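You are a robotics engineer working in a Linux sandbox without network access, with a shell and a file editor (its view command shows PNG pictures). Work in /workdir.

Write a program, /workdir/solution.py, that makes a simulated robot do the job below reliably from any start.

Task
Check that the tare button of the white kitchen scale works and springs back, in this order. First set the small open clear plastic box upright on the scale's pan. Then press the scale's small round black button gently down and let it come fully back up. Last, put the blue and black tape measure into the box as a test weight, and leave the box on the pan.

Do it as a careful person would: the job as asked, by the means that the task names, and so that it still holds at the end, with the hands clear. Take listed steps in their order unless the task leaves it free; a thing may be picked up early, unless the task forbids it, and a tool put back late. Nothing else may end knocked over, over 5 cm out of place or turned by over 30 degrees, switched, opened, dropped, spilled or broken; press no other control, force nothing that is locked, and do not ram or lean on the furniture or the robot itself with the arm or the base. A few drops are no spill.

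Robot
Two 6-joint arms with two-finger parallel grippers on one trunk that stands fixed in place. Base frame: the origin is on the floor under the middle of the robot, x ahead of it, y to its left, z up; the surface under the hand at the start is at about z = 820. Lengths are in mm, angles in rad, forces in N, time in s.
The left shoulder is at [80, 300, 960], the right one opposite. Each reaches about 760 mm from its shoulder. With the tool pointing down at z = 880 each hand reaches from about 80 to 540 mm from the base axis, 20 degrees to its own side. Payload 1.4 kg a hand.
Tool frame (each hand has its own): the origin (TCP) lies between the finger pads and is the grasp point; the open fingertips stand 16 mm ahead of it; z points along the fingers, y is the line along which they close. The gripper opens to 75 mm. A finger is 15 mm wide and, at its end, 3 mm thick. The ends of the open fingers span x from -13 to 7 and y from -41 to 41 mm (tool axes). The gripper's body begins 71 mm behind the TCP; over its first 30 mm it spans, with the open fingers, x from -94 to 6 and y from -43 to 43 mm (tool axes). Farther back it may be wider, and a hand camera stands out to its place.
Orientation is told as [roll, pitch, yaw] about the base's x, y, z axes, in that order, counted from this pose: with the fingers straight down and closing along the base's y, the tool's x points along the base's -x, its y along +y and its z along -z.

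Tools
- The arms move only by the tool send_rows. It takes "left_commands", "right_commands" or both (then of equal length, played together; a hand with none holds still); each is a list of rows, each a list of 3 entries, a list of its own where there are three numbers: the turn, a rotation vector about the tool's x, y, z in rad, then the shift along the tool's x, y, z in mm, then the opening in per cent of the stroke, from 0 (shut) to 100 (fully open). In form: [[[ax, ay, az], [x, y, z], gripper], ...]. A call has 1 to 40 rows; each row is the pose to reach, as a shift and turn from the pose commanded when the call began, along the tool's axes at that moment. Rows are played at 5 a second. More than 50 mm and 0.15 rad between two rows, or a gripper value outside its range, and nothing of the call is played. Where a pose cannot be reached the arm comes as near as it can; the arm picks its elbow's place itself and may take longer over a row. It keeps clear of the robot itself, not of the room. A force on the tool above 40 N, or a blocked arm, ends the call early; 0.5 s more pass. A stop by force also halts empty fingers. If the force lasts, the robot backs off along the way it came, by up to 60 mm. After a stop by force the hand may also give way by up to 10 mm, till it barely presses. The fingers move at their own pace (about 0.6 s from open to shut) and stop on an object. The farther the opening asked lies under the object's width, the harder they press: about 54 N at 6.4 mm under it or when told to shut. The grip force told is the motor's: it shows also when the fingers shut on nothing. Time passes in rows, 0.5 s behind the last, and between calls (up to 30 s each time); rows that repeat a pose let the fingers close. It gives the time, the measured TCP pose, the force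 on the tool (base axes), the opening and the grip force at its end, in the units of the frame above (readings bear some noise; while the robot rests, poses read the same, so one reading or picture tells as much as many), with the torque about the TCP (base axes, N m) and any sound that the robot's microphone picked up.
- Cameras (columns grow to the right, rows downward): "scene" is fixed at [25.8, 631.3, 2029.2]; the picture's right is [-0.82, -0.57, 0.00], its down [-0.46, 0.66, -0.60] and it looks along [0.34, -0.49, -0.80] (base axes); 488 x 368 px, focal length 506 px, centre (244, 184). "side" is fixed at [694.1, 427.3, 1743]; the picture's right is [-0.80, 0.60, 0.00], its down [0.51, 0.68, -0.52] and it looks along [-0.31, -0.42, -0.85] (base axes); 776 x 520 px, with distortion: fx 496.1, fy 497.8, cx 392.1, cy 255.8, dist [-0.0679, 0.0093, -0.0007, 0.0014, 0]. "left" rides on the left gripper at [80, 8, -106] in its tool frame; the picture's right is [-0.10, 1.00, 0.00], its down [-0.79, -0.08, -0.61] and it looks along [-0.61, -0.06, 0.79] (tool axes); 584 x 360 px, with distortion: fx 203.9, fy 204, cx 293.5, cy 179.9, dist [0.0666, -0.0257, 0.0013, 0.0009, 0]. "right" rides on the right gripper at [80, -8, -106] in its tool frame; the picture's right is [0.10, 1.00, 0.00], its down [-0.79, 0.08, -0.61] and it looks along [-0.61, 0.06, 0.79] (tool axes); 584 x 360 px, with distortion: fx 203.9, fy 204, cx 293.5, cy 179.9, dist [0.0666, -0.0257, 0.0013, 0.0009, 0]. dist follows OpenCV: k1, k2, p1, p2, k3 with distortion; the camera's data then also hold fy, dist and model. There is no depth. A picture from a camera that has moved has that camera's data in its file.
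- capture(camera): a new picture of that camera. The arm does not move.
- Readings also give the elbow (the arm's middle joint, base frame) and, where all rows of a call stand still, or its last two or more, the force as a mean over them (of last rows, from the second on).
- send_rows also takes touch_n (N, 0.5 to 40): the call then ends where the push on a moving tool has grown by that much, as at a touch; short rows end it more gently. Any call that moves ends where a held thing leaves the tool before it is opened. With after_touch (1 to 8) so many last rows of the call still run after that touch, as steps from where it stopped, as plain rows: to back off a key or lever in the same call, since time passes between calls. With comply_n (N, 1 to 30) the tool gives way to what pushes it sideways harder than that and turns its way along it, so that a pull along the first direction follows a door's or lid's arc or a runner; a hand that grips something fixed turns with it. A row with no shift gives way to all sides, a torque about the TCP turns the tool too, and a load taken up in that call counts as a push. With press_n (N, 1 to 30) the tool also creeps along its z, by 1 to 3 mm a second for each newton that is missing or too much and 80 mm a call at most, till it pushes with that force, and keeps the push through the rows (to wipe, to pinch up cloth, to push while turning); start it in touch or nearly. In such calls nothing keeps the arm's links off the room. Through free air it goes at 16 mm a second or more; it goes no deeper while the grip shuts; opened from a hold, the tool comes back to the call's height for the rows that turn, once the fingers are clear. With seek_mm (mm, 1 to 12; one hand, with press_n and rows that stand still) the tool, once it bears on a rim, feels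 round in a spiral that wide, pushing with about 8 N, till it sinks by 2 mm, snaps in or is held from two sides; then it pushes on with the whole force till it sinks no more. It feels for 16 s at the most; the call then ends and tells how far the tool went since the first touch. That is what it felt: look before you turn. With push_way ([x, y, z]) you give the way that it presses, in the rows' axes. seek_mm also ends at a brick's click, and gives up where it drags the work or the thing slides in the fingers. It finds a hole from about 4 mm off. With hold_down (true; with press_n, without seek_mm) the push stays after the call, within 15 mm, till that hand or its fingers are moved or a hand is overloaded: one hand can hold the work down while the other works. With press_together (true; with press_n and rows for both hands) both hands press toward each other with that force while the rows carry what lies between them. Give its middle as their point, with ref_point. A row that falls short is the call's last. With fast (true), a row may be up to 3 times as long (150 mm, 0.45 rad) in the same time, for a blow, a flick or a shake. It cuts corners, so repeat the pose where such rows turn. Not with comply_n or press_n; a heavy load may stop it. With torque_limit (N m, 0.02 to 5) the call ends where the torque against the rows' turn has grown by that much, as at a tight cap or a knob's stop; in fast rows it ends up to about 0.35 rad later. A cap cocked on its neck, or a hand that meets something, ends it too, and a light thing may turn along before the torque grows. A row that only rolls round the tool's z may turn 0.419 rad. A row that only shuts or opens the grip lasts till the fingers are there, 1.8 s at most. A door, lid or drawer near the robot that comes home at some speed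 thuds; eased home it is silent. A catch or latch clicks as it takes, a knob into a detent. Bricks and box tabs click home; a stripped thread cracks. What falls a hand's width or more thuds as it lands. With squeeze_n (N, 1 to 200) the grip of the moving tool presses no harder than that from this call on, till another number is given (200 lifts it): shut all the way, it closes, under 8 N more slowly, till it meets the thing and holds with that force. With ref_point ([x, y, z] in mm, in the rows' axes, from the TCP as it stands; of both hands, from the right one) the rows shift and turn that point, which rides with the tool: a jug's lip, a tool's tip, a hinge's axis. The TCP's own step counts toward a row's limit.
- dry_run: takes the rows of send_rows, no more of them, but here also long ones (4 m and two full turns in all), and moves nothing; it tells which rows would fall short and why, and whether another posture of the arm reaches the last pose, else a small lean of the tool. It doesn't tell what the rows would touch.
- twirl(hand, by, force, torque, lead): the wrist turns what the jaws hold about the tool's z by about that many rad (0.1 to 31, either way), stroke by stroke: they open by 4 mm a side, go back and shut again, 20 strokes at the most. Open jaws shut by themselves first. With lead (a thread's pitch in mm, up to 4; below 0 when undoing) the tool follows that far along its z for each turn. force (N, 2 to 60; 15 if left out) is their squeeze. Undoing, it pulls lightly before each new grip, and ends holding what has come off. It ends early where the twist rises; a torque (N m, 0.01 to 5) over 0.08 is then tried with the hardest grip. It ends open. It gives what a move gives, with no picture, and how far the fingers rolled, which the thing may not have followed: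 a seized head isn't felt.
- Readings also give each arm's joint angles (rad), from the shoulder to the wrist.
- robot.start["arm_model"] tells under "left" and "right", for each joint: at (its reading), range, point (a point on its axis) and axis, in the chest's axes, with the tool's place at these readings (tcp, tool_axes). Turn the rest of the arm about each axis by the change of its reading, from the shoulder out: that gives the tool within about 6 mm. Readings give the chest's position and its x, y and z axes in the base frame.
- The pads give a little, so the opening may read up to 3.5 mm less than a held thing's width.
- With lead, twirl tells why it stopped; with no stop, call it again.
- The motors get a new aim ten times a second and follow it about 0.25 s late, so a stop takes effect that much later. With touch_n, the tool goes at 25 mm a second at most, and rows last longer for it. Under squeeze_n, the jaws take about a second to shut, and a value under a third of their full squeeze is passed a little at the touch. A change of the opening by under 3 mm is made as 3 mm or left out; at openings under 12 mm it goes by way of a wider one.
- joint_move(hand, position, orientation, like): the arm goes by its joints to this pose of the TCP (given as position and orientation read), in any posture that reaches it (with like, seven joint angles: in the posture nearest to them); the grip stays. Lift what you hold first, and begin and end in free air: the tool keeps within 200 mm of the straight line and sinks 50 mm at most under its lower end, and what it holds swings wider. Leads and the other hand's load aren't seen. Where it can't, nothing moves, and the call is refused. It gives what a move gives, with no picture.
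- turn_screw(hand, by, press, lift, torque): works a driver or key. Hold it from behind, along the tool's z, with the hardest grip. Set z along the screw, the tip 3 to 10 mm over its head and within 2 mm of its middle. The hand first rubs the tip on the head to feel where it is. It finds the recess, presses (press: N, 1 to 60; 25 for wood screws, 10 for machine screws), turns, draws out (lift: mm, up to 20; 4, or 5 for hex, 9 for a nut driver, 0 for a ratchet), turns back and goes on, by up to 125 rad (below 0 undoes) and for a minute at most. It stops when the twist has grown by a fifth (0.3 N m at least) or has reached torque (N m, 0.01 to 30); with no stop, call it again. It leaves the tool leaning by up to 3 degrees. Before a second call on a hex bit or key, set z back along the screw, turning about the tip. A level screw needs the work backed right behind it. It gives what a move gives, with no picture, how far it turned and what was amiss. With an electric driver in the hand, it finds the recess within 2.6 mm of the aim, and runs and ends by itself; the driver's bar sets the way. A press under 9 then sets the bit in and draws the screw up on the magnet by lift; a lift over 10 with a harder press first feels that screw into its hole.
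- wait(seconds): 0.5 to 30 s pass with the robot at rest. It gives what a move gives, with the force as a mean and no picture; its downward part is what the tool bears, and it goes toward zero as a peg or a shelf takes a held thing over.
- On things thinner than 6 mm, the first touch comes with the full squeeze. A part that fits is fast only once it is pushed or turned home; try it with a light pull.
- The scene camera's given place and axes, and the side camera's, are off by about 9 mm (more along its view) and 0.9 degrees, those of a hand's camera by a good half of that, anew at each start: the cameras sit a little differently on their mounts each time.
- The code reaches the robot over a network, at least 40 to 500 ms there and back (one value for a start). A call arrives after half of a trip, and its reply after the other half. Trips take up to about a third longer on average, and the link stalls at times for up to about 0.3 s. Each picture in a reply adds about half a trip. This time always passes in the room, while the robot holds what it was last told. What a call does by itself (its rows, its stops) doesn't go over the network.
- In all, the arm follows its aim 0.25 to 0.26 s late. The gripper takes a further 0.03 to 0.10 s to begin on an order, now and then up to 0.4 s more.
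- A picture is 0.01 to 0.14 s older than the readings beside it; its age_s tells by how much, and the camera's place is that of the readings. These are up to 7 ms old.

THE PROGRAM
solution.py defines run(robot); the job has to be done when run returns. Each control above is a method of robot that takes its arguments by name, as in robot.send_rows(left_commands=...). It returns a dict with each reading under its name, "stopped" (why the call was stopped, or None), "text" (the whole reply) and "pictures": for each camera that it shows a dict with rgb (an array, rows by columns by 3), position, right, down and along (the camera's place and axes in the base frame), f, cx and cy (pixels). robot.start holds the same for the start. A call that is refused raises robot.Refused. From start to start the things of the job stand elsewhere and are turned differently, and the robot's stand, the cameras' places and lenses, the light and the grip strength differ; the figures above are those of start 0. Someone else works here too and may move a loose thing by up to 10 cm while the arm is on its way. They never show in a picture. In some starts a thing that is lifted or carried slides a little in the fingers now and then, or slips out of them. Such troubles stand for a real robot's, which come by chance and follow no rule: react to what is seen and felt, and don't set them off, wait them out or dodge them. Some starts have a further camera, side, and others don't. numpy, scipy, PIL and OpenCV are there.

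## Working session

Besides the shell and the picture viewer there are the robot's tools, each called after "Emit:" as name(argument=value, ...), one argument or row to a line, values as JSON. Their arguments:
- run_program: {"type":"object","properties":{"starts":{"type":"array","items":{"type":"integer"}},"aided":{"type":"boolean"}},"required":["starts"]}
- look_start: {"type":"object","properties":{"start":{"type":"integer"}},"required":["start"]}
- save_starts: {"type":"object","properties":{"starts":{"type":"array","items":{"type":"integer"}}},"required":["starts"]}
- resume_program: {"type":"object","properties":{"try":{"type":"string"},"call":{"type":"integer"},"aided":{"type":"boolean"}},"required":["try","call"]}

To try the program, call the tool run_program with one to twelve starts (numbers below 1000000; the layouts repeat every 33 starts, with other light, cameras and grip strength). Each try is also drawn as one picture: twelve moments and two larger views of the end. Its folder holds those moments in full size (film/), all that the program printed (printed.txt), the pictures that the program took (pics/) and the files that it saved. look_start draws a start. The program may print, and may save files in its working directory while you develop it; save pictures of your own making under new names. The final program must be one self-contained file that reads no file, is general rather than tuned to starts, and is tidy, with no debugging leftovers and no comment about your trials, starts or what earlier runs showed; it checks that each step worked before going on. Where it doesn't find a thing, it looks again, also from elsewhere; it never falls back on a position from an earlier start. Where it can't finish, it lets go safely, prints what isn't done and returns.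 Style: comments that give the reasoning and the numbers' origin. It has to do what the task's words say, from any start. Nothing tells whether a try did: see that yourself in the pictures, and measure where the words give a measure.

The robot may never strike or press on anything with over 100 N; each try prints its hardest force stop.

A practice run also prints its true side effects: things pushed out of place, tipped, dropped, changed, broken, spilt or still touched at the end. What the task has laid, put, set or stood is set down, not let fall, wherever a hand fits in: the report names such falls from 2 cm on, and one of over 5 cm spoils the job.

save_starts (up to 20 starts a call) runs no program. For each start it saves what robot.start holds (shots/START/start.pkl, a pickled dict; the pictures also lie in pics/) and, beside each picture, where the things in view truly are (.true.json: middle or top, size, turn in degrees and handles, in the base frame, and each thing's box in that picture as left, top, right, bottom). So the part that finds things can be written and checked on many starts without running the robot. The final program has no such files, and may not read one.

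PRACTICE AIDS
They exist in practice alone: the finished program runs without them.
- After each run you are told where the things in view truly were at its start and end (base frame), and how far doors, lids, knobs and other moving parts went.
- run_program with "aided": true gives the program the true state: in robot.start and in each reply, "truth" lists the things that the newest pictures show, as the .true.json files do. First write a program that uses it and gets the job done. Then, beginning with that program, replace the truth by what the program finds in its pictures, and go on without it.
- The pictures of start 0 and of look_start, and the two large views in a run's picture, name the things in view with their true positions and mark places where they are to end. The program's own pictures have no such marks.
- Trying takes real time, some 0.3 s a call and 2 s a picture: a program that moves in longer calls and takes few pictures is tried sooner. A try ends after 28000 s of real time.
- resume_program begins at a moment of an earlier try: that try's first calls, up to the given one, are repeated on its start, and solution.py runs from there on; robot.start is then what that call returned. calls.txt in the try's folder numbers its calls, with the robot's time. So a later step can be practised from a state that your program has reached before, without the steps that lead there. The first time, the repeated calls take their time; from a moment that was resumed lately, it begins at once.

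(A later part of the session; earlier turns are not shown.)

Emit:
run_program(
  starts=[500,505,506,507,508,509,510,512,513,514],
  aided=true,
)

```text
start 500: the program ran to its end; ended at 421 s after 180 calls; force stops 1, the hardest at 40 N; side effects: none; picture: runs/036_start500/film.png
truly, at the start (base frame, mm): small lidded box middle [591.0, -204.0, 850.0], turned -134.0 degrees; kitchen scale pan top [568.0, 29.0, 838.0], turned -90.0 degrees; kitchen scale tare button middle [464.0, -26.0, 839.0], slid to -0.0 (shut 0.0, open 2.0); tape measure middle [480.0, 195.0, 853.0], turned 3.0 degrees; marker pen middle [520.0, 459.0, 829.0], turned 90.0 degrees; kitchen scale middle [550.0, 29.0, 829.0], turned -90.0 degrees; top packing chest drawer middle [585.0, -100.0, 644.0], slid to 0.0 (shut 0.0, open 368.0); glass storage jar middle [780.0, -171.0, 886.0], turned 90.0 degrees; thread cone middle [795.0, 215.0, 879.0], turned 90.0 degrees; lid middle [780.0, -171.0, 954.0], turned 90.0 degrees; thread cone middle [795.0, 405.0, 879.0], turned 90.0 degrees; thread cone middle [820.0, 320.0, 879.0], turned 90.0 degrees
truly, at the end (base frame, mm): small lidded box middle [570.0, 34.0, 868.0], turned 168.0 degrees; kitchen scale pan top [568.0, 29.0, 838.0], turned -90.0 degrees; kitchen scale tare button middle [464.0, -26.0, 839.0], slid to -0.0 (shut 0.0, open 2.0); tape measure middle [571.0, 35.0, 875.0], turned -14.0 degrees; marker pen middle [520.0, 459.0, 829.0], turned 90.0 degrees
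truly, parts that move: kitchen scale tare button slides from 0 (shut) to 2 (open) mm: -0 at the start, -0 to 2 on the way, -0 at the end; top packing chest drawer slides from 0 (shut) to 368 (open) mm: 0 at the start, 0 to 0 on the way, 0 at the end
Looking again, because the right arm stopped: stopped in row 3 (right hand): the force on the tool passed its limit at 40 N (the readings are from after the stop); the commanded pose is now the measured one.
The tare button sprang back, and the display shows zero.
Done: the box is on the pan, tared, with the tape measure in it.

start 505: the program ran to its end; ended at 735 s after 331 calls; force stops 0; side effects: none; picture: runs/036_start505/film.png
truly, at the start (base frame, mm): small lidded box middle [527.0, -269.0, 850.0], turned 18.0 degrees; kitchen scale pan top [568.0, -64.0, 838.0], turned -90.0 degrees; kitchen scale tare button middle [464.0, -119.0, 839.0], slid to -0.0 (shut 0.0, open 2.0); tape measure middle [503.0, 148.0, 853.0], turned -56.0 degrees; marker pen middle [520.0, 366.0, 829.0], turned 90.0 degrees; kitchen scale middle [550.0, -64.0, 829.0], turned -90.0 degrees; top packing chest drawer middle [585.0, -100.0, 644.0], slid to 0.0 (shut 0.0, open 368.0); glass storage jar middle [780.0, -264.0, 886.0], turned 90.0 degrees; lid middle [780.0, -264.0, 954.0], turned 90.0 degrees; wide funnel middle [740.0, -104.0, 857.0], turned 90.0 degrees; thread cone middle [795.0, 215.0, 879.0], turned 90.0 degrees; thread cone middle [795.0, 405.0, 879.0], turned 90.0 degrees; thread cone middle [820.0, 320.0, 879.0], turned 90.0 degrees
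truly, at the end (base frame, mm): small lidded box middle [564.0, -73.0, 868.0], turned -44.0 degrees; kitchen scale pan top [568.0, -64.0, 838.0], turned -90.0 degrees; kitchen scale tare button middle [464.0, -119.0, 839.0], slid to -0.0 (shut 0.0, open 2.0); tape measure middle [564.0, -73.0, 859.0], turned -43.0 degrees; marker pen middle [520.0, 366.0, 829.0], turned 90.0 degrees
truly, parts that move: kitchen scale tare button slides from 0 (shut) to 2 (open) mm: -0 at the start, -0 to 2 on the way, -0 at the end; top packing chest drawer slides from 0 (shut) to 368 (open) mm: 0 at the start, 0 to 0 on the way, 0 at the end
Looking again, because the box seems to have been moved.
The tare button sprang back, and the display shows zero.
Looking again, because the left arm stopped: stopped in row 4 (left hand): the held thing left the tool; the commanded pose is now the measured one.
Looking again, because the right arm stopped: stopped in row 7 (right hand): the held thing left the tool; the commanded pose is now the measured one.
Done: the box is on the pan, tared, with the tape measure in it.

start 506: the program ran to its end; ended at 386 s after 181 calls; force stops 0; side effects: none; picture: runs/036_start506/film.png
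truly, at the start (base frame, mm): small lidded box middle [444.0, -190.0, 850.0], turned 5.0 degrees; kitchen scale pan top [518.0, 126.0, 838.0], turned -90.0 degrees; kitchen scale tare button middle [414.0, 71.0, 839.0], slid to -0.0 (shut 0.0, open 2.0); tape measure middle [628.0, 270.0, 853.0], turned -26.0 degrees; kitchen scale middle [500.0, 126.0, 829.0], turned -90.0 degrees; marker pen middle [470.0, 556.0, 829.0], turned 90.0 degrees; thread cone middle [745.0, 315.0, 879.0], turned 90.0 degrees; wide funnel middle [690.0, 86.0, 857.0], turned 90.0 degrees; thread cone middle [770.0, 230.0, 879.0], turned 90.0 degrees; desk lamp cord middle [779.0, -377.0, 848.0]; thread cone middle [770.0, 420.0, 879.0], turned 90.0 degrees; glass storage jar middle [730.0, -74.0, 886.0], turned 90.0 degrees; thread cone middle [745.0, 505.0, 879.0], turned 90.0 degrees; top packing chest drawer middle [535.0, 0.0, 644.0], slid to 0.0 (shut 0.0, open 368.0); lid middle [730.0, -74.0, 954.0], turned 90.0 degrees; desk lamp middle [651.0, -610.0, 1048.0], turned -70.0 degrees
truly, at the end (base frame, mm): small lidded box middle [516.0, 124.0, 868.0], turned 10.0 degrees; kitchen scale pan top [518.0, 126.0, 838.0], turned -90.0 degrees; kitchen scale tare button middle [414.0, 71.0, 839.0], slid to -0.0 (shut 0.0, open 2.0); tape measure middle [516.0, 126.0, 875.0], turned 10.0 degrees; marker pen middle [470.0, 556.0, 829.0], turned 90.0 degrees
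truly, parts that move: kitchen scale tare button slides from 0 (shut) to 2 (open) mm: -0 at the start, -0 to 2 on the way, -0 at the end; top packing chest drawer slides from 0 (shut) to 368 (open) mm: 0 at the start, 0 to 0 on the way, 0 at the end
The tare button sprang back, and the display shows zero.
Done: the box is on the pan, tared, with the tape measure in it.

start 507: the program ran to its end; ended at 462 s after 201 calls; force stops 0; side effects: none; picture: runs/036_start507/film.png
truly, at the start (base frame, mm): small lidded box middle [448.0, -207.0, 850.0], turned 86.0 degrees; kitchen scale pan top [518.0, 20.0, 838.0], turned -90.0 degrees; kitchen scale tare button middle [414.0, -35.0, 839.0], slid to -0.0 (shut 0.0, open 2.0); tape measure middle [548.0, 351.0, 853.0], turned -3.0 degrees; marker pen middle [470.0, 450.0, 829.0], turned 90.0 degrees; kitchen scale middle [500.0, 20.0, 829.0], turned -90.0 degrees; thread cone middle [745.0, 315.0, 879.0], turned 90.0 degrees; thread cone middle [770.0, 230.0, 879.0], turned 90.0 degrees; thread cone middle [770.0, 420.0, 879.0], turned 90.0 degrees; thread cone middle [745.0, 505.0, 879.0], turned 90.0 degrees; top packing chest drawer middle [535.0, 0.0, 644.0], slid to 0.0 (shut 0.0, open 368.0); wide funnel middle [690.0, -20.0, 857.0], turned 90.0 degrees; glass storage jar middle [730.0, -180.0, 886.0], turned 90.0 degrees; lid middle [730.0, -180.0, 954.0], turned 90.0 degrees
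truly, at the end (base frame, mm): small lidded box middle [521.0, 23.0, 868.0], turned 110.0 degrees; kitchen scale pan top [518.0, 20.0, 838.0], turned -90.0 degrees; kitchen scale tare button middle [414.0, -35.0, 839.0], slid to -0.0 (shut 0.0, open 2.0); tape measure middle [514.0, 29.0, 875.0], turned -71.0 degrees; marker pen middle [470.0, 450.0, 829.0], turned 90.0 degrees
truly, parts that move: kitchen scale tare button slides from 0 (shut) to 2 (open) mm: -0 at the start, -0 to 2 on the way, -0 at the end; top packing chest drawer slides from 0 (shut) to 368 (open) mm: 0 at the start, 0 to 0 on the way, 0 at the end
Looking again, because the box seems to have been moved.
The tare button sprang back, and the display shows zero.
Done: the box is on the pan, tared, with the tape measure in it.

start 508: the program ran to its end; ended at 468 s after 208 calls; force stops 0; side effects: none; picture: runs/036_start508/film.png
truly, at the start (base frame, mm): small lidded box middle [612.0, -353.0, 850.0], turned -2.0 degrees; kitchen scale pan top [568.0, -97.0, 838.0], turned -90.0 degrees; kitchen scale tare button middle [464.0, -152.0, 839.0], slid to -0.0 (shut 0.0, open 2.0); tape measure middle [495.0, 182.0, 853.0], turned 95.0 degrees; marker pen middle [520.0, 333.0, 829.0], turned 90.0 degrees; thread cone middle [795.0, 215.0, 879.0], turned 90.0 degrees; thread cone middle [795.0, 405.0, 879.0], turned 90.0 degrees; thread cone middle [820.0, 320.0, 879.0], turned 90.0 degrees; kitchen scale middle [550.0, -97.0, 829.0], turned -90.0 degrees
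truly, at the end (base frame, mm): small lidded box middle [572.0, -96.0, 868.0], turned -41.0 degrees; kitchen scale pan top [568.0, -97.0, 838.0], turned -90.0 degrees; kitchen scale tare button middle [464.0, -152.0, 839.0], slid to -0.0 (shut 0.0, open 2.0); tape measure middle [575.0, -97.0, 875.0], turned 139.0 degrees; marker pen middle [520.0, 333.0, 829.0], turned 90.0 degrees
truly, parts that move: kitchen scale tare button slides from 0 (shut) to 2 (open) mm: -0 at the start, -0 to 2 on the way, -0 at the end; top packing chest drawer slides from 0 (shut) to 368 (open) mm: 0 at the start, 0 to 0 on the way, 0 at the end; desk lamp switch slides from 0 (shut) to 2 (open) mm: -0 at the start, -0 to -0 on the way, -0 at the end
The tare button sprang back, and the display shows zero.
Looking again, because the left arm stopped: stopped in row 6 (left hand): the held thing left the tool; the commanded pose is now the measured one.
Done: the box is on the pan, tared, with the tape measure in it.

start 509: the program ran to its end; ended at 428 s after 193 calls; force stops 0; side effects: none; picture: runs/036_start509/film.png
truly, at the start (base frame, mm): small lidded box middle [635.0, -310.0, 850.0], turned 152.0 degrees; kitchen scale pan top [568.0, -67.0, 838.0], turned -90.0 degrees; kitchen scale tare button middle [464.0, -122.0, 839.0], slid to -0.0 (shut 0.0, open 2.0); tape measure middle [552.0, 79.0, 853.0], turned -88.0 degrees; marker pen middle [520.0, 363.0, 829.0], turned 90.0 degrees; kitchen scale middle [550.0, -67.0, 829.0], turned -90.0 degrees; glass storage jar middle [780.0, -267.0, 886.0], turned 90.0 degrees; lid middle [780.0, -267.0, 954.0], turned 90.0 degrees; wide funnel middle [740.0, -107.0, 857.0], turned 90.0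 degrees; top packing chest drawer middle [585.0, -50.0, 644.0], slid to 0.0 (shut 0.0, open 368.0); thread cone middle [795.0, 265.0, 879.0], turned 90.0 degrees; thread cone middle [795.0, 455.0, 879.0], turned 90.0 degrees; thread cone middle [820.0, 370.0, 879.0], turned 90.0 degrees; thread cone middle [820.0, 180.0, 879.0], turned 90.0 degrees; desk lamp cord middle [829.0, -427.0, 848.0]
truly, at the end (base frame, mm): small lidded box middle [565.0, -72.0, 868.0], turned 128.0 degrees; kitchen scale pan top [568.0, -67.0, 838.0], turned -90.0 degrees; kitchen scale tare button middle [464.0, -122.0, 839.0], slid to -0.0 (shut 0.0, open 2.0); tape measure middle [564.0, -70.0, 875.0], turned -52.0 degrees; marker pen middle [520.0, 363.0, 829.0], turned 90.0 degrees
truly, parts that move: kitchen scale tare button slides from 0 (shut) to 2 (open) mm: -0 at the start, -0 to 2 on the way, -0 at the end; top packing chest drawer slides from 0 (shut) to 368 (open) mm: 0 at the start, 0 to 0 on the way, 0 at the end; desk lamp switch slides from 0 (shut) to 2 (open) mm: -0 at the start, -0 to -0 on the way, -0 at the end
Looking again, because the box seems to have been moved.
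The tare button sprang back, and the display shows zero.
Done: the box is on the pan, tared, with the tape measure in it.

start 510: the program ran to its end; ended at 373 s after 176 calls; force stops 0; side effects: none; picture: runs/036_start510/film.png
truly, at the start (base frame, mm): small lidded box middle [546.0, -202.0, 850.0], turned 30.0 degrees; kitchen scale pan top [518.0, 82.0, 838.0], turned -90.0 degrees; kitchen scale tare button middle [414.0, 27.0, 839.0], slid to -0.0 (shut 0.0, open 2.0); tape measure middle [404.0, 279.0, 853.0], turned -89.0 degrees; marker pen middle [470.0, 512.0, 829.0], turned 90.0 degrees; kitchen scale middle [500.0, 82.0, 829.0], turned -90.0 degrees; top packing chest drawer middle [535.0, -50.0, 644.0], slid to 0.0 (shut 0.0, open 368.0); glass storage jar middle [730.0, -118.0, 886.0], turned 90.0 degrees; lid middle [730.0, -118.0, 954.0], turned 90.0 degrees; desk lamp cord middle [779.0, -427.0, 848.0]; thread cone middle [745.0, 265.0, 879.0], turned 90.0 degrees; wide funnel middle [690.0, 42.0, 857.0], turned 90.0 degrees; desk lamp plug middle [838.0, -380.0, 980.0], turned -90.0 degrees
truly, at the end (base frame, mm): small lidded box middle [517.0, 87.0, 868.0], turned -19.0 degrees; kitchen scale pan top [518.0, 82.0, 838.0], turned -90.0 degrees; kitchen scale tare button middle [414.0, 27.0, 839.0], slid to -0.0 (shut 0.0, open 2.0); tape measure middle [521.0, 88.0, 875.0], turned -18.0 degrees; marker pen middle [470.0, 512.0, 829.0], turned 90.0 degrees
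truly, parts that move: kitchen scale tare button slides from 0 (shut) to 2 (open) mm: -0 at the start, -0 to 2 on the way, -0 at the end; top packing chest drawer slides from 0 (shut) to 368 (open) mm: 0 at the start, 0 to 0 on the way, 0 at the end
The tare button sprang back, and the display shows zero.
Done: the box is on the pan, tared, with the tape measure in it.

start 512: the program ran to its end; ended at 415 s after 200 calls; force stops 0; side effects: none; picture: runs/036_start512/film.png
truly, at the start (base frame, mm): small lidded box middle [659.0, -429.0, 850.0], turned -38.0 degrees; kitchen scale pan top [618.0, -149.0, 838.0], turned -90.0 degrees; kitchen scale tare button middle [514.0, -204.0, 839.0], slid to -0.0 (shut 0.0, open 2.0); tape measure middle [641.0, 38.0, 853.0], turned 61.0 degrees; marker pen middle [570.0, 281.0, 829.0], turned 90.0 degrees
truly, at the end (base frame, mm): small lidded box middle [611.0, -151.0, 868.0], turned 20.0 degrees; kitchen scale pan top [618.0, -149.0, 838.0], turned -90.0 degrees; kitchen scale tare button middle [514.0, -204.0, 839.0], slid to -0.0 (shut 0.0, open 2.0); tape measure middle [608.0, -148.0, 875.0], turned 29.0 degrees
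truly, parts that move: kitchen scale tare button slides from 0 (shut) to 2 (open) mm: -0 at the start, -0 to 2 on the way, -0 at the end; top packing chest drawer slides from 0 (shut) to 368 (open) mm: 0 at the start, 0 to 0 on the way, 0 at the end; desk lamp switch slides from 0 (shut) to 2 (open) mm: -0 at the start, -0 to -0 on the way, -0 at the end
Looking again, because the box seems to have been moved.
The tare button sprang back, and the display shows zero.
Done: the box is on the pan, tared, with the tape measure in it.

start 513: the program ran to its end; ended at 505 s after 211 calls; force stops 0; side effects: none; picture: runs/036_start513/film.png
truly, at the start (base frame, mm): small lidded box middle [546.0, -209.0, 850.0], turned 23.0 degrees; kitchen scale pan top [518.0, 40.0, 838.0], turned -90.0 degrees; kitchen scale tare button middle [414.0, -15.0, 839.0], slid to -0.0 (shut 0.0, open 2.0); tape measure middle [470.0, 278.0, 853.0], turned 103.0 degrees; marker pen middle [470.0, 470.0, 829.0], turned 90.0 degrees; kitchen scale middle [500.0, 40.0, 829.0], turned -90.0 degrees; top packing chest drawer middle [535.0, -100.0, 644.0], slid to 0.0 (shut 0.0, open 368.0); thread cone middle [745.0, 215.0, 879.0], turned 90.0 degrees; thread cone middle [745.0, 405.0, 879.0], turned 90.0 degrees; glass storage jar middle [730.0, -160.0, 886.0], turned 90.0 degrees; lid middle [730.0, -160.0, 954.0], turned 90.0 degrees; thread cone middle [770.0, 320.0, 879.0], turned 90.0 degrees; thread cone middle [770.0, 130.0, 879.0], turned 90.0 degrees; wide funnel middle [690.0, 0.0, 857.0], turned 90.0 degrees; desk lamp cord middle [779.0, -477.0, 848.0]
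truly, at the end (base frame, mm): small lidded box middle [522.0, 38.0, 868.0], turned -31.0 degrees; kitchen scale pan top [518.0, 40.0, 838.0], turned -90.0 degrees; kitchen scale tare button middle [414.0, -15.0, 839.0], slid to -0.0 (shut 0.0, open 2.0); tape measure middle [526.0, 38.0, 875.0], turned 148.0 degrees; marker pen middle [470.0, 470.0, 829.0], turned 90.0 degrees
truly, parts that move: kitchen scale tare button slides from 0 (shut) to 2 (open) mm: -0 at the start, -0 to 2 on the way, -0 at the end; top packing chest drawer slides from 0 (shut) to 368 (open) mm: 0 at the start, 0 to 0 on the way, 0 at the end
Looking again, because the box seems to have been moved.
The tare button sprang back, and the display shows zero.
Looking again, because the tape seems to have been moved.
Done: the box is on the pan, tared, with the tape measure in it.

start 514: the program ran to its end; ended at 419 s after 194 calls; force stops 0; side effects: none; picture: runs/036_start514/film.png
truly, at the start (base frame, mm): small lidded box middle [600.0, -365.0, 850.0], turned 143.0 degrees; kitchen scale pan top [568.0, -90.0, 838.0], turned -90.0 degrees; kitchen scale tare button middle [464.0, -145.0, 839.0], slid to -0.0 (shut 0.0, open 2.0); tape measure middle [564.0, 170.0, 853.0], turned -8.0 degrees; marker pen middle [520.0, 340.0, 829.0], turned 90.0 degrees; thread cone middle [795.0, 265.0, 879.0], turned 90.0 degrees; kitchen scale middle [550.0, -90.0, 829.0], turned -90.0 degrees; thread cone middle [795.0, 455.0, 879.0], turned 90.0 degrees; thread cone middle [820.0, 370.0, 879.0], turned 90.0 degrees; thread cone middle [820.0, 180.0, 879.0], turned 90.0 degrees
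truly, at the end (base frame, mm): small lidded box middle [569.0, -89.0, 868.0], turned 140.0 degrees; kitchen scale pan top [568.0, -90.0, 838.0], turned -90.0 degrees; kitchen scale tare button middle [464.0, -145.0, 839.0], slid to -0.0 (shut 0.0, open 2.0); tape measure middle [569.0, -87.0, 875.0], turned -41.0 degrees; marker pen middle [520.0, 340.0, 829.0], turned 90.0 degrees
truly, parts that move: kitchen scale tare button slides from 0 (shut) to 2 (open) mm: -0 at the start, -0 to 2 on the way, -0 at the end; top packing chest drawer slides from 0 (shut) to 368 (open) mm: 0 at the start, 0 to 0 on the way, 0 at the end; desk lamp switch slides from 0 (shut) to 2 (open) mm: -0 at the start, -0 to -0 on the way, -0 at the end
The tare button sprang back, and the display shows zero.
Looking again, because the tape seems to have been moved.
Done: the box is on the pan, tared, with the tape measure in it.
```

```bash
cd /workdir/runs; cp ../dev/sol.py ../solution.py; grep -B6 -A6 "force on the tool" 036_start500/notes.txt | cut -c1-200 | head -30; echo; for r in 513 514; do grep -E "'tape'" 036_start$r/notes.txt | grep -E "inspect|check" | cut -c1-170; echo; done; grep -E "'tape'" 036_start505/notes.txt | grep -E "inspect|take|move" | cut -c1-190
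```

```text
[74 t203 v32] watch [] w 5.2 [565.8   7.6 897.9] yaw -6 lean 0 dz -3.6 loose False true [570.  14. 892.] yaw 174.0 tilt 4
[76 t206 v33] watch [] w 5.2 [566.1  26.7 897.2] yaw -10 lean 0 dz -3.6 loose False true [570.  33. 891.] yaw 169.0 tilt 5
[79 t206 v36] follow_scale [] False views [('scene', 34), ('side', 35)] [547.9  26.9 838. ] yaw -0 lean 0
[77 t206 v34] check ['scale', 'right'] true [550.  29. 829.] yaw -90.0 tilt 0
[79 t206 v36] lower ['right'] left 7.9
[79 t206 v36] set_down [] True
[44 t144 v20] move ['box'] RAISED Setback('the right arm stopped: stopped in row 3 (right hand): the force on the tool passed its limit at 40 N (the readings are from after the stop); the commanded po
[93 t238 v39] follow_scale [] False views [('left', 36), ('scene', 37), ('side', 38)] [547.9  26.9 838. ] yaw -0 lean 0
[97 t248 v41] follow_scale [] False views [('left', 39), ('left', 40)] [547.9  26.9 838. ] yaw -0 lean 0
[93 t238 v39] inspect ['box'] True [567.3  34.6 868.5] yaw 166 lean 0 true [571.  34. 868.] yaw 168.0 tilt 0
[97 t248 v41] inspect ['tape'] True [479.3 195.9 853. ] yaw 5 lean 0 true [480. 195. 853.] yaw 3.0 tilt 1
[102 t272 v43] check ['box', 'left'] true [571.  34. 868.] yaw 168.0 tilt 0
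[111 t285 v47] push ['left'] True

[40 t117 v18] inspect ['tape'] True [462.3 289.1 853. ] yaw 104 lean 0 true [470. 278. 853.] yaw 103.0 tilt 1
[64 t202 v30] inspect ['tape'] True [461.9 290.5 853. ] yaw 103 lean 0 true [470. 278. 853.] yaw 103.0 tilt 1
[148 t364 v58] check ['tape', 'left'] RAISED Setback('the tape seems to have been moved')
[159 t382 v66] inspect ['tape'] True [461.9 289.  853. ] yaw 104 lean 0 true [470. 278. 853.] yaw 103.0 tilt 1
[164 t409 v68] check ['tape', 'left'] true [470. 278. 853.] yaw 103.0 tilt 1
[165 t411 v68] check ['tape', 'left'] true [470. 278. 853.] yaw 103.0 tilt 1
[206 t480 v81] inspect ['tape'] True [526.1  47.  875. ] yaw 150 lean 0 true [526.  38. 875.] yaw 148.0 tilt 1

[39 t108 v18] inspect ['tape'] True [576.7 151.4 853. ] yaw 169 lean 0 true [564. 170. 853.] yaw -8.0 tilt 1
[119 t264 v44] check ['tape', 'left'] true [564. 170. 853.] yaw -8.0 tilt 1
[123 t268 v47] check ['tape', 'left'] RAISED Setback('the tape seems to have been moved')
[137 t290 v55] inspect ['tape'] True [576.6 151.5 853. ] yaw 169 lean 0 true [564. 170. 853.] yaw -8.0 tilt 1
[143 t319 v57] check ['tape', 'left'] true [564. 170. 853.] yaw -8.0 tilt 1
[145 t323 v57] check ['tape', 'left'] true [564. 170. 853.] yaw -8.0 tilt 1
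[189 t398 v70] inspect ['tape'] True [ 570.3 -108.5  875. ] yaw 137 lean 0 true [569. -87. 875.] yaw -41.0 tilt 1

[41 t108 v18] inspect ['tape'] True [501.6 157.6 853. ] yaw 125 lean 0 true [503. 148. 853.] yaw -56.0 tilt 1
[100 t233 v45] inspect ['tape'] True [501.8 157.7 853. ] yaw 126 lean 0 true [503. 148. 853.] yaw -56.0 tilt 1
[161 t363 v61] take ['tape'] cost 1.6 left tilt 50 lead 0 width 31.8 off [-1.5  0.2 -1.1]
[161 t363 v61] move ['tape'] RAISED Setback('the left arm stopped: stopped in row 4 (left hand): the held thing left the tool; the commanded pose is now the measured one')
[191 t422 v74] inspect ['tape'] True [564.7 115.8 837.5] yaw 141 lean 90 true [566. 106. 836.] yaw -39.0 tilt 90
[196 t444 v76] take ['tape'] cost 9.6 left tilt 35 lead 0 width 66.6 off [-0.3 -0.3  1.4]
[196 t444 v76] move ['tape'] [475.8 102.5 837.9] yaw 91 lean 90 goal [475.7 103.5 837.5] yaw 91 lean 90
[240 t526 v92] inspect ['tape'] True [475.9 101.9 837.5] yaw 91 lean 90 true [477.  93. 836.] yaw -89.0 tilt 90
[245 t547 v94] take ['tape'] cost 4.6 right tilt 50 lead 38 width 71.4 off [-5.3 -1.6 -5.3]
[245 t547 v94] move ['tape'] RAISED Setback('the right arm stopped: stopped in row 7 (right hand): the held thing left the tool; the commanded pose is now the measured one')
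[274 t608 v105] inspect ['tape'] True [471.6  97.6 837.5] yaw 95 lean 90 true [471.  88. 836.] yaw -86.0 tilt 90
[279 t627 v107] take ['tape'] cost 3.8 right tilt 45 lead 38 width 70.5 off [-1.1 -0.9 -2.5]
[279 t627 v107] move ['tape'] [573.8 -57.8 860. ] yaw 141 lean 89 goal [572.2 -58.8 859.5] yaw 141 lean 90
[326 t712 v122] inspect ['tape'] True [568.3 -63.1 859.5] yaw 139 lean 90 true [564. -73. 859.] yaw -43.0 tilt 90
```

```bash
cd /workdir; ls; ls dev dev/parts; wc -l dev/parts/*.py solution.py; ls runs | tail -15
```

```text
dev
pics
runs
shots
solution.py
start0
dev:
aided.py
build.sh
cache3.py
cand_0.pkl
cand_1.pkl
candb.pkl
candb4_0.pkl
candb4_1.pkl
common.py
data.py
e1.py
e10.py
e2.py
e3.py
e4.py
e5.py
e6.py
e7.py
e8.py
e9.py
ex.npy
ex1.py
f1.py
f2.py
fall_012.pkl
fall_014.pkl
fall_015.pkl
fall_017.pkl
fall_cache.py
fallen.py
far.py
g1.py
g10.py
g11.py
g12.py
g2.py
g3.py
g3t.txt
g4.py
g5.py
g6.py
g7.py
g8.py
g9.py
gl1.py
gl2.py
gl2.txt
gl3.py
gl3.txt
kin.py
layouts.pkl
lens.py
log.py
logs.py
m0.png
m1.png
m2.png
m3.png
moved.py
mv.py
neg.py
neg0.txt
neg1.txt
neg2.py
neg3.py
neg4.npy
neg4.py
negb.py
negb.txt
negb4.py
nn.py
nopress.py
norm_a.pkl
norm_b.pkl
norm_c.pkl
norm_cache.py
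o1
o2
p1.py
p2.py
p3.py
p4.py
p5.py
parts
parts_v1
parts_v2
parts_v3
parts_v4
parts_v5
parts_v6
r1.py
r10.py
r2.npy
r2.py
r3.py
r4.py
r4.txt
r5.py
r5h.txt
r6.py
r7.py
r8.py
r9.py
s0.png
s1.png
s2.png
s5.png
sc1.pkl
sc1.py
sc1.txt
sc2.py
sol.py
sol_old.py
solution_v2.py
solution_v4.py
solution_v6.py
t1.py
t10.py
t11.py
t12.py
t13.py
t14.py
t15.py
t2.py
t3.py
t4.py
t5.py
t6.py
t7.py
t8.py
t9.py
top.py
trouble.py
trouble2.py
tube.py
v1.py
v2.py
v3.py
v4.py
v5.py
views.pkl
vis0.py
z.png
z2.png

dev/parts:
10_base.py
20_shapes.py
30_scale.py
40_things.py
45_seeing.py
50_plans.py
60_rig.py
65_load.py
70_job.py
   177 dev/parts/10_base.py
   221 dev/parts/20_shapes.py
   194 dev/parts/30_scale.py
    98 dev/parts/40_things.py
   228 dev/parts/45_seeing.py
   252 dev/parts/50_plans.py
   156 dev/parts/60_rig.py
    56 dev/parts/65_load.py
   354 dev/parts/70_job.py
  1736 solution.py
  3472 total
034_start501
034_start502
034_start503
034_start504
035_start500
036_start500
036_start505
036_start506
036_start507
036_start508
036_start509
036_start510
036_start512
036_start513
036_start514
```

```bash
cd /workdir/dev; cat parts/60_rig.py
```

```text
# ---------------------------------------------------------------- moving and looking
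# All poses and postures outside this class are true ones, in the calibrated frame.

PARKED = np.array([-0.9, 0.0, 1.63, 1.28, np.pi / 2, 0.0])  # high and swung out, clear of the top
BRISK, STEADY, SLOW = 30.0, 18.0, 6.0                        # mm a row
MAX_ROWS = 40


class Rig:
    def __init__(self, robot):
        self.robot, self.now = robot, robot.start
        self.first = {name: View(name, picture) for name, picture in robot.start["pictures"].items()}
        self.fixed = [name for name in self.first if name not in HANDS]
        self.cal = Calibration({name: inv(read_pose(self.now, name)) @ view.T if name in HANDS else view.T
                                for name, view in self.first.items()})
        self.opening = dict.fromkeys(HANDS, STROKE)  # as ordered

    def joints(self, hand):
        return inverse(hand, read_pose(self.now, hand))

    def posture(self, hand):
        return self.joints(hand) + self.cal.offsets(hand)

    def tool(self, hand):
        return forward(hand, self.posture(hand))

    def width(self, hand):
        return self.now[hand + "_gripper_width"]

    def send(self, hand, steps, **options):
        """Plays rows of six numbers, shift first. Any early stop is a setback."""
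        rows = [[step[3:].tolist(), step[:3].tolist(), 100 * self.opening[hand] / STROKE] for step in steps]
        try:
            self.now = self.robot.send_rows(**{hand + "_commands": rows}, **options)
        except self.robot.Refused as reason:
            raise Setback(f"a move of the {hand} arm was refused: {reason}") from reason
        if self.now["stopped"]:
            raise Setback(f"the {hand} arm stopped: {self.now['stopped']}")

    def edge(self, hand, step):
        """Shifts the pose commanded by a small step in the base frame, and rests there to feel the force."""
        row = np.r_[self.tool(hand)[:3, :3].T @ step, 0, 0, 0]
        self.send(hand, [row / 2] + [row] * 4)

    def follow(self, hand, postures, pace):
        """Goes through postures at an even pace, easing in and out.

        Rows count from the pose commanded, and are reckoned from the pose read.
        So the lag that the soft joints have now is made up for, and a move that
        turns back on the last one ends short of its goal, not beyond it.
        """
        corners = np.vstack([self.posture(hand), postures]) - self.cal.offsets(hand)
        path = np.vstack([np.linspace(a, b, 10, endpoint=False) for a, b in zip(corners, corners[1:])] + [corners[-1:]])
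        tools = forward(hand, path)
        steps = six(inv(tools[:-1]) @ tools[1:])
        # A turn of 1 rad counts as 270 mm, which keeps a brisk row under 0.15 rad.
        sizes = np.maximum(np.linalg.norm(steps[:, :3], axis=1), 270 * np.linalg.norm(steps[:, 3:], axis=1))
        length = np.r_[0, sizes.cumsum()]
        gains = np.r_[0.3, 0.6, np.ones(int(length[-1] / pace)), 0.6, 0.3]
        marks = np.r_[gains.cumsum() / gains.sum(), 1] * length[-1]
        aims = forward(hand, np.transpose([np.interp(marks, length, joint) for joint in path.T]))
        for part in np.array_split(aims, -(-len(aims) // MAX_ROWS)):
            self.send(hand, six(inv(read_pose(self.now, hand)) @ part))

    def straight(self, hand, goal, pace):
        here = self.tool(hand)
        shares = np.linspace(0, 1, int(apart(here, goal) / 15) + 2)[1:]
        self.follow(hand, inverse(hand, between(here, goal, shares)), pace)

    def settle(self, hand, goal, tolerance=2.0):
        """Makes up for the joints' friction."""
        for _ in range(3):
            if apart(self.tool(hand), goal) > tolerance:
                self.straight(hand, goal, SLOW)

    def lift(self, hand, height):
        """Goes straight up, if the TCP is lower than this. Friction swallows up to 30 mm of the first move."""
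        goal = shift(0, 0, height - self.tool(hand)[2, 3]) @ self.tool(hand)
        for _ in range(4):
            if self.tool(hand)[2, 3] < height - 6:
                self.straight(hand, goal, 1.5 * SLOW)

    def lower(self, hand, goal):
        """Goes down to a goal by short moves until it is there or something bears it. Gives the height left.

        The arm yields by 2 to 6 mm for each newton, so a touch shows less in the
        force than in moves that fall short. What they have wound up is taken
        back, or the hand would dive as soon as it lets go.
        """
        behind, slack = 0.0, 50.0  # at first the joints' friction has to be overcome
        for _ in range(25):
            here = self.tool(hand)
            if here[2, 3] < goal[2, 3] + 2 or behind > slack:
                break
            aim, = between(here, goal, [min(1, 14 / apart(here, goal))])
            self.straight(hand, aim, SLOW)
            asked, made = here[2, 3] - aim[2, 3], here[2, 3] - self.tool(hand)[2, 3]
            behind, slack = (0.0, 14.0) if made > max(0.7 * asked, 5) else (behind + asked - made, slack)
        left = self.tool(hand)[2, 3] - goal[2, 3]
        if behind > 4:
            self.edge(hand, 0.7 * min(behind, 35) * UP)
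        return left

    def travel(self, hand, goal, opening=STROKE):
        """Takes the empty hand to a posture, lifted at the shoulder over all that stands on the top."""
        way = np.linspace(self.posture(hand), goal, 16)
        lifted = way - np.arange(0, 0.6, 0.02)[:, None, None] * np.eye(6)[1]
        high = apply(forward(hand, lifted), hand_points(STROKE))[..., 2].min(-1) > TABLE + CLUTTER - 5
        self.opening[hand] = opening
        self.follow(hand, np.vstack([lifted[high.argmax(0), np.arange(len(way))], goal]), BRISK)

    def park(self, hand):
        if np.abs(self.joints(hand) - PARKED).max() > 0.1:
            self.travel(hand, PARKED + self.cal.offsets(hand))

    def grip(self, hand, opening, **options):
        self.opening[hand] = opening
        self.send(hand, np.zeros((5, 6)), **options)

    def look(self, name):
        view = View(name, self.robot.capture(camera=name)["pictures"][name])
        view.joints = self.joints(name) if name in HANDS else None
        view.T = self.cal.camera(view)
        parts = [arm_parts(hand, self.posture(hand), self.width(hand))[:3 if hand == name else None] for hand in HANDS]
        view.hide(parts[0] + parts[1], 5)
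        return view

    def viewpoint(self, hand, points, before, variety):
        """A posture from which the hand's camera sees the points large and whole.

        variety is the worth of being unlike the postures before.
        """
        to = points.mean(0) - shoulder(hand)
        swing, short, z, tilt, side, roll = grid(
            deg([-24, -12, 0, 12, 24]), np.arange(60, 300, 45), [165, 195, 235],
            deg(np.arange(0, 45, 10)), deg([-22, 0, 22]), deg(np.arange(-90, 91, 30)))
        out = np.maximum(np.hypot(to[0], to[1]) - short, 260)
        tools = (placed(*shoulder(hand)[:2], TABLE, np.arctan2(to[1], to[0]) + swing) @ shift(out, 0, z)
                 @ pointing(tilt, side) @ turn(2, roll))
        postures = inverse(hand, tools)
        lowest = apply(tools, hand_points(STROKE)[::3])[..., 2].min(-1)
        usable = (joint_room(postures) > 0.12) & (lowest > TABLE + CLUTTER - 5)
        postures, cameras = postures[usable], tools[usable] @ self.cal.mount(hand)
        lens = self.first[hand]
        lens.hide(arm_parts(hand, inverse(hand, read_pose(self.robot.start, hand)), STROKE)[:3], 5)
        room = cv2.distanceTransform(lens.free.astype(np.uint8), cv2.DIST_L2, 3)
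        seen = sample(np.minimum(room, 30) / 30, lens.pixels(apply(inv(cameras), points)))
        ray = cameras[:, :3, 3] - points.mean(0)
        distance = np.linalg.norm(ray, axis=1)
        score = 4 * seen.mean(1) + seen.min(1) + 1.5 * ray[:, 2] / distance - distance / 250
        if before:
            unlike = np.linalg.norm((postures[:, None] - before) * [2, 1, 1, 1, 2, 0.8], axis=-1).min(1)
            score += variety * np.minimum(unlike, 1.5)
        return postures[score.argmax()]
```

```bash
cd /workdir/dev; cat parts/65_load.py
```

```text
class Load:
    """A thing in a hand, watched for sliding."""

    def __init__(self, rig, thing, plan):
        self.rig, self.thing, self.plan, self.hand = rig, thing, plan, plan.hand
        self.held = plan.held
        self.width = rig.width(self.hand)

    def pose(self):
        return self.rig.tool(self.hand) @ inv(self.held)

    def gone(self):
        return self.rig.width(self.hand) < 0.7 * self.plan.grips.width

    def loose(self):
        """Whether only the fingertips still hold it, or it hangs askew."""
        T, tool = self.pose(), self.rig.tool(self.hand)
        planned = self.plan.tool @ inv(self.plan.held)
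        top = middle(self.thing, T)[2] + top_of(self.thing, planned) - middle(self.thing, planned)[2]
        turned = np.linalg.norm(six(inv(self.held) @ self.plan.held)[3:])
        return above(tool, top)[2, 3] - tool[2, 3] < 14 or turned > deg(12)

    def watch(self):
        """Follows a slide, where the fingers felt one or the picture clearly shows one."""
        if self.gone():
            raise Setback(f"the {self.thing} slipped out of the fingers")
        views, T, width = [self.rig.look(self.hand)], self.pose(), self.rig.width(self.hand)
        tcp = shift(*self.rig.tool(self.hand)[:3, 3])
        swing = 0.06 if self.thing == "box" else 0.02  # a pinched wall can pivot, a gripped case hardly
        same = refine(self.thing, views, T, [2, 2, 2, 0.015, 0.015, 0.015], tcp)
        spread = [3, 3, 7, swing, swing, 0.02]
        slid = best_of(self.thing, views, [refine(self.thing, views, shift(0, 0, -down) @ T, spread, tcp)
                                           for down in (9, 28)])[0]
        margin = 0.0 if abs(width - self.width) > 0.4 else 0.08
        if agreement(self.thing, views, slid) > agreement(self.thing, views, same) + margin:
            self.held = inv(slid) @ self.rig.tool(self.hand)
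        self.width = width

    def carry(self, poses):
        """Takes it through a few poses, and makes up for the arm's sag."""
        self.rig.follow(self.hand, inverse(self.hand, poses @ self.held), STEADY)
        self.rig.lift(self.hand, (poses[-1] @ self.held)[2, 3])
        self.watch()

    def set_down(self, goal):
        """Lowers it until it rests. It may have slid less than it seemed, so the first grip sets the depth."""
        put = goal @ self.held
        slid = max(put[2, 3] - (goal @ self.plan.held)[2, 3], 0)
        return self.rig.lower(self.hand, shift(0, 0, -slid - 3) @ put) < slid + 25

    def let_go(self, height):
        """Opens the fingers and draws them straight up to this height."""
        self.rig.grip(self.hand, self.plan.grips.let_go)
        self.rig.lift(self.hand, above(self.rig.tool(self.hand), height)[2, 3])
```

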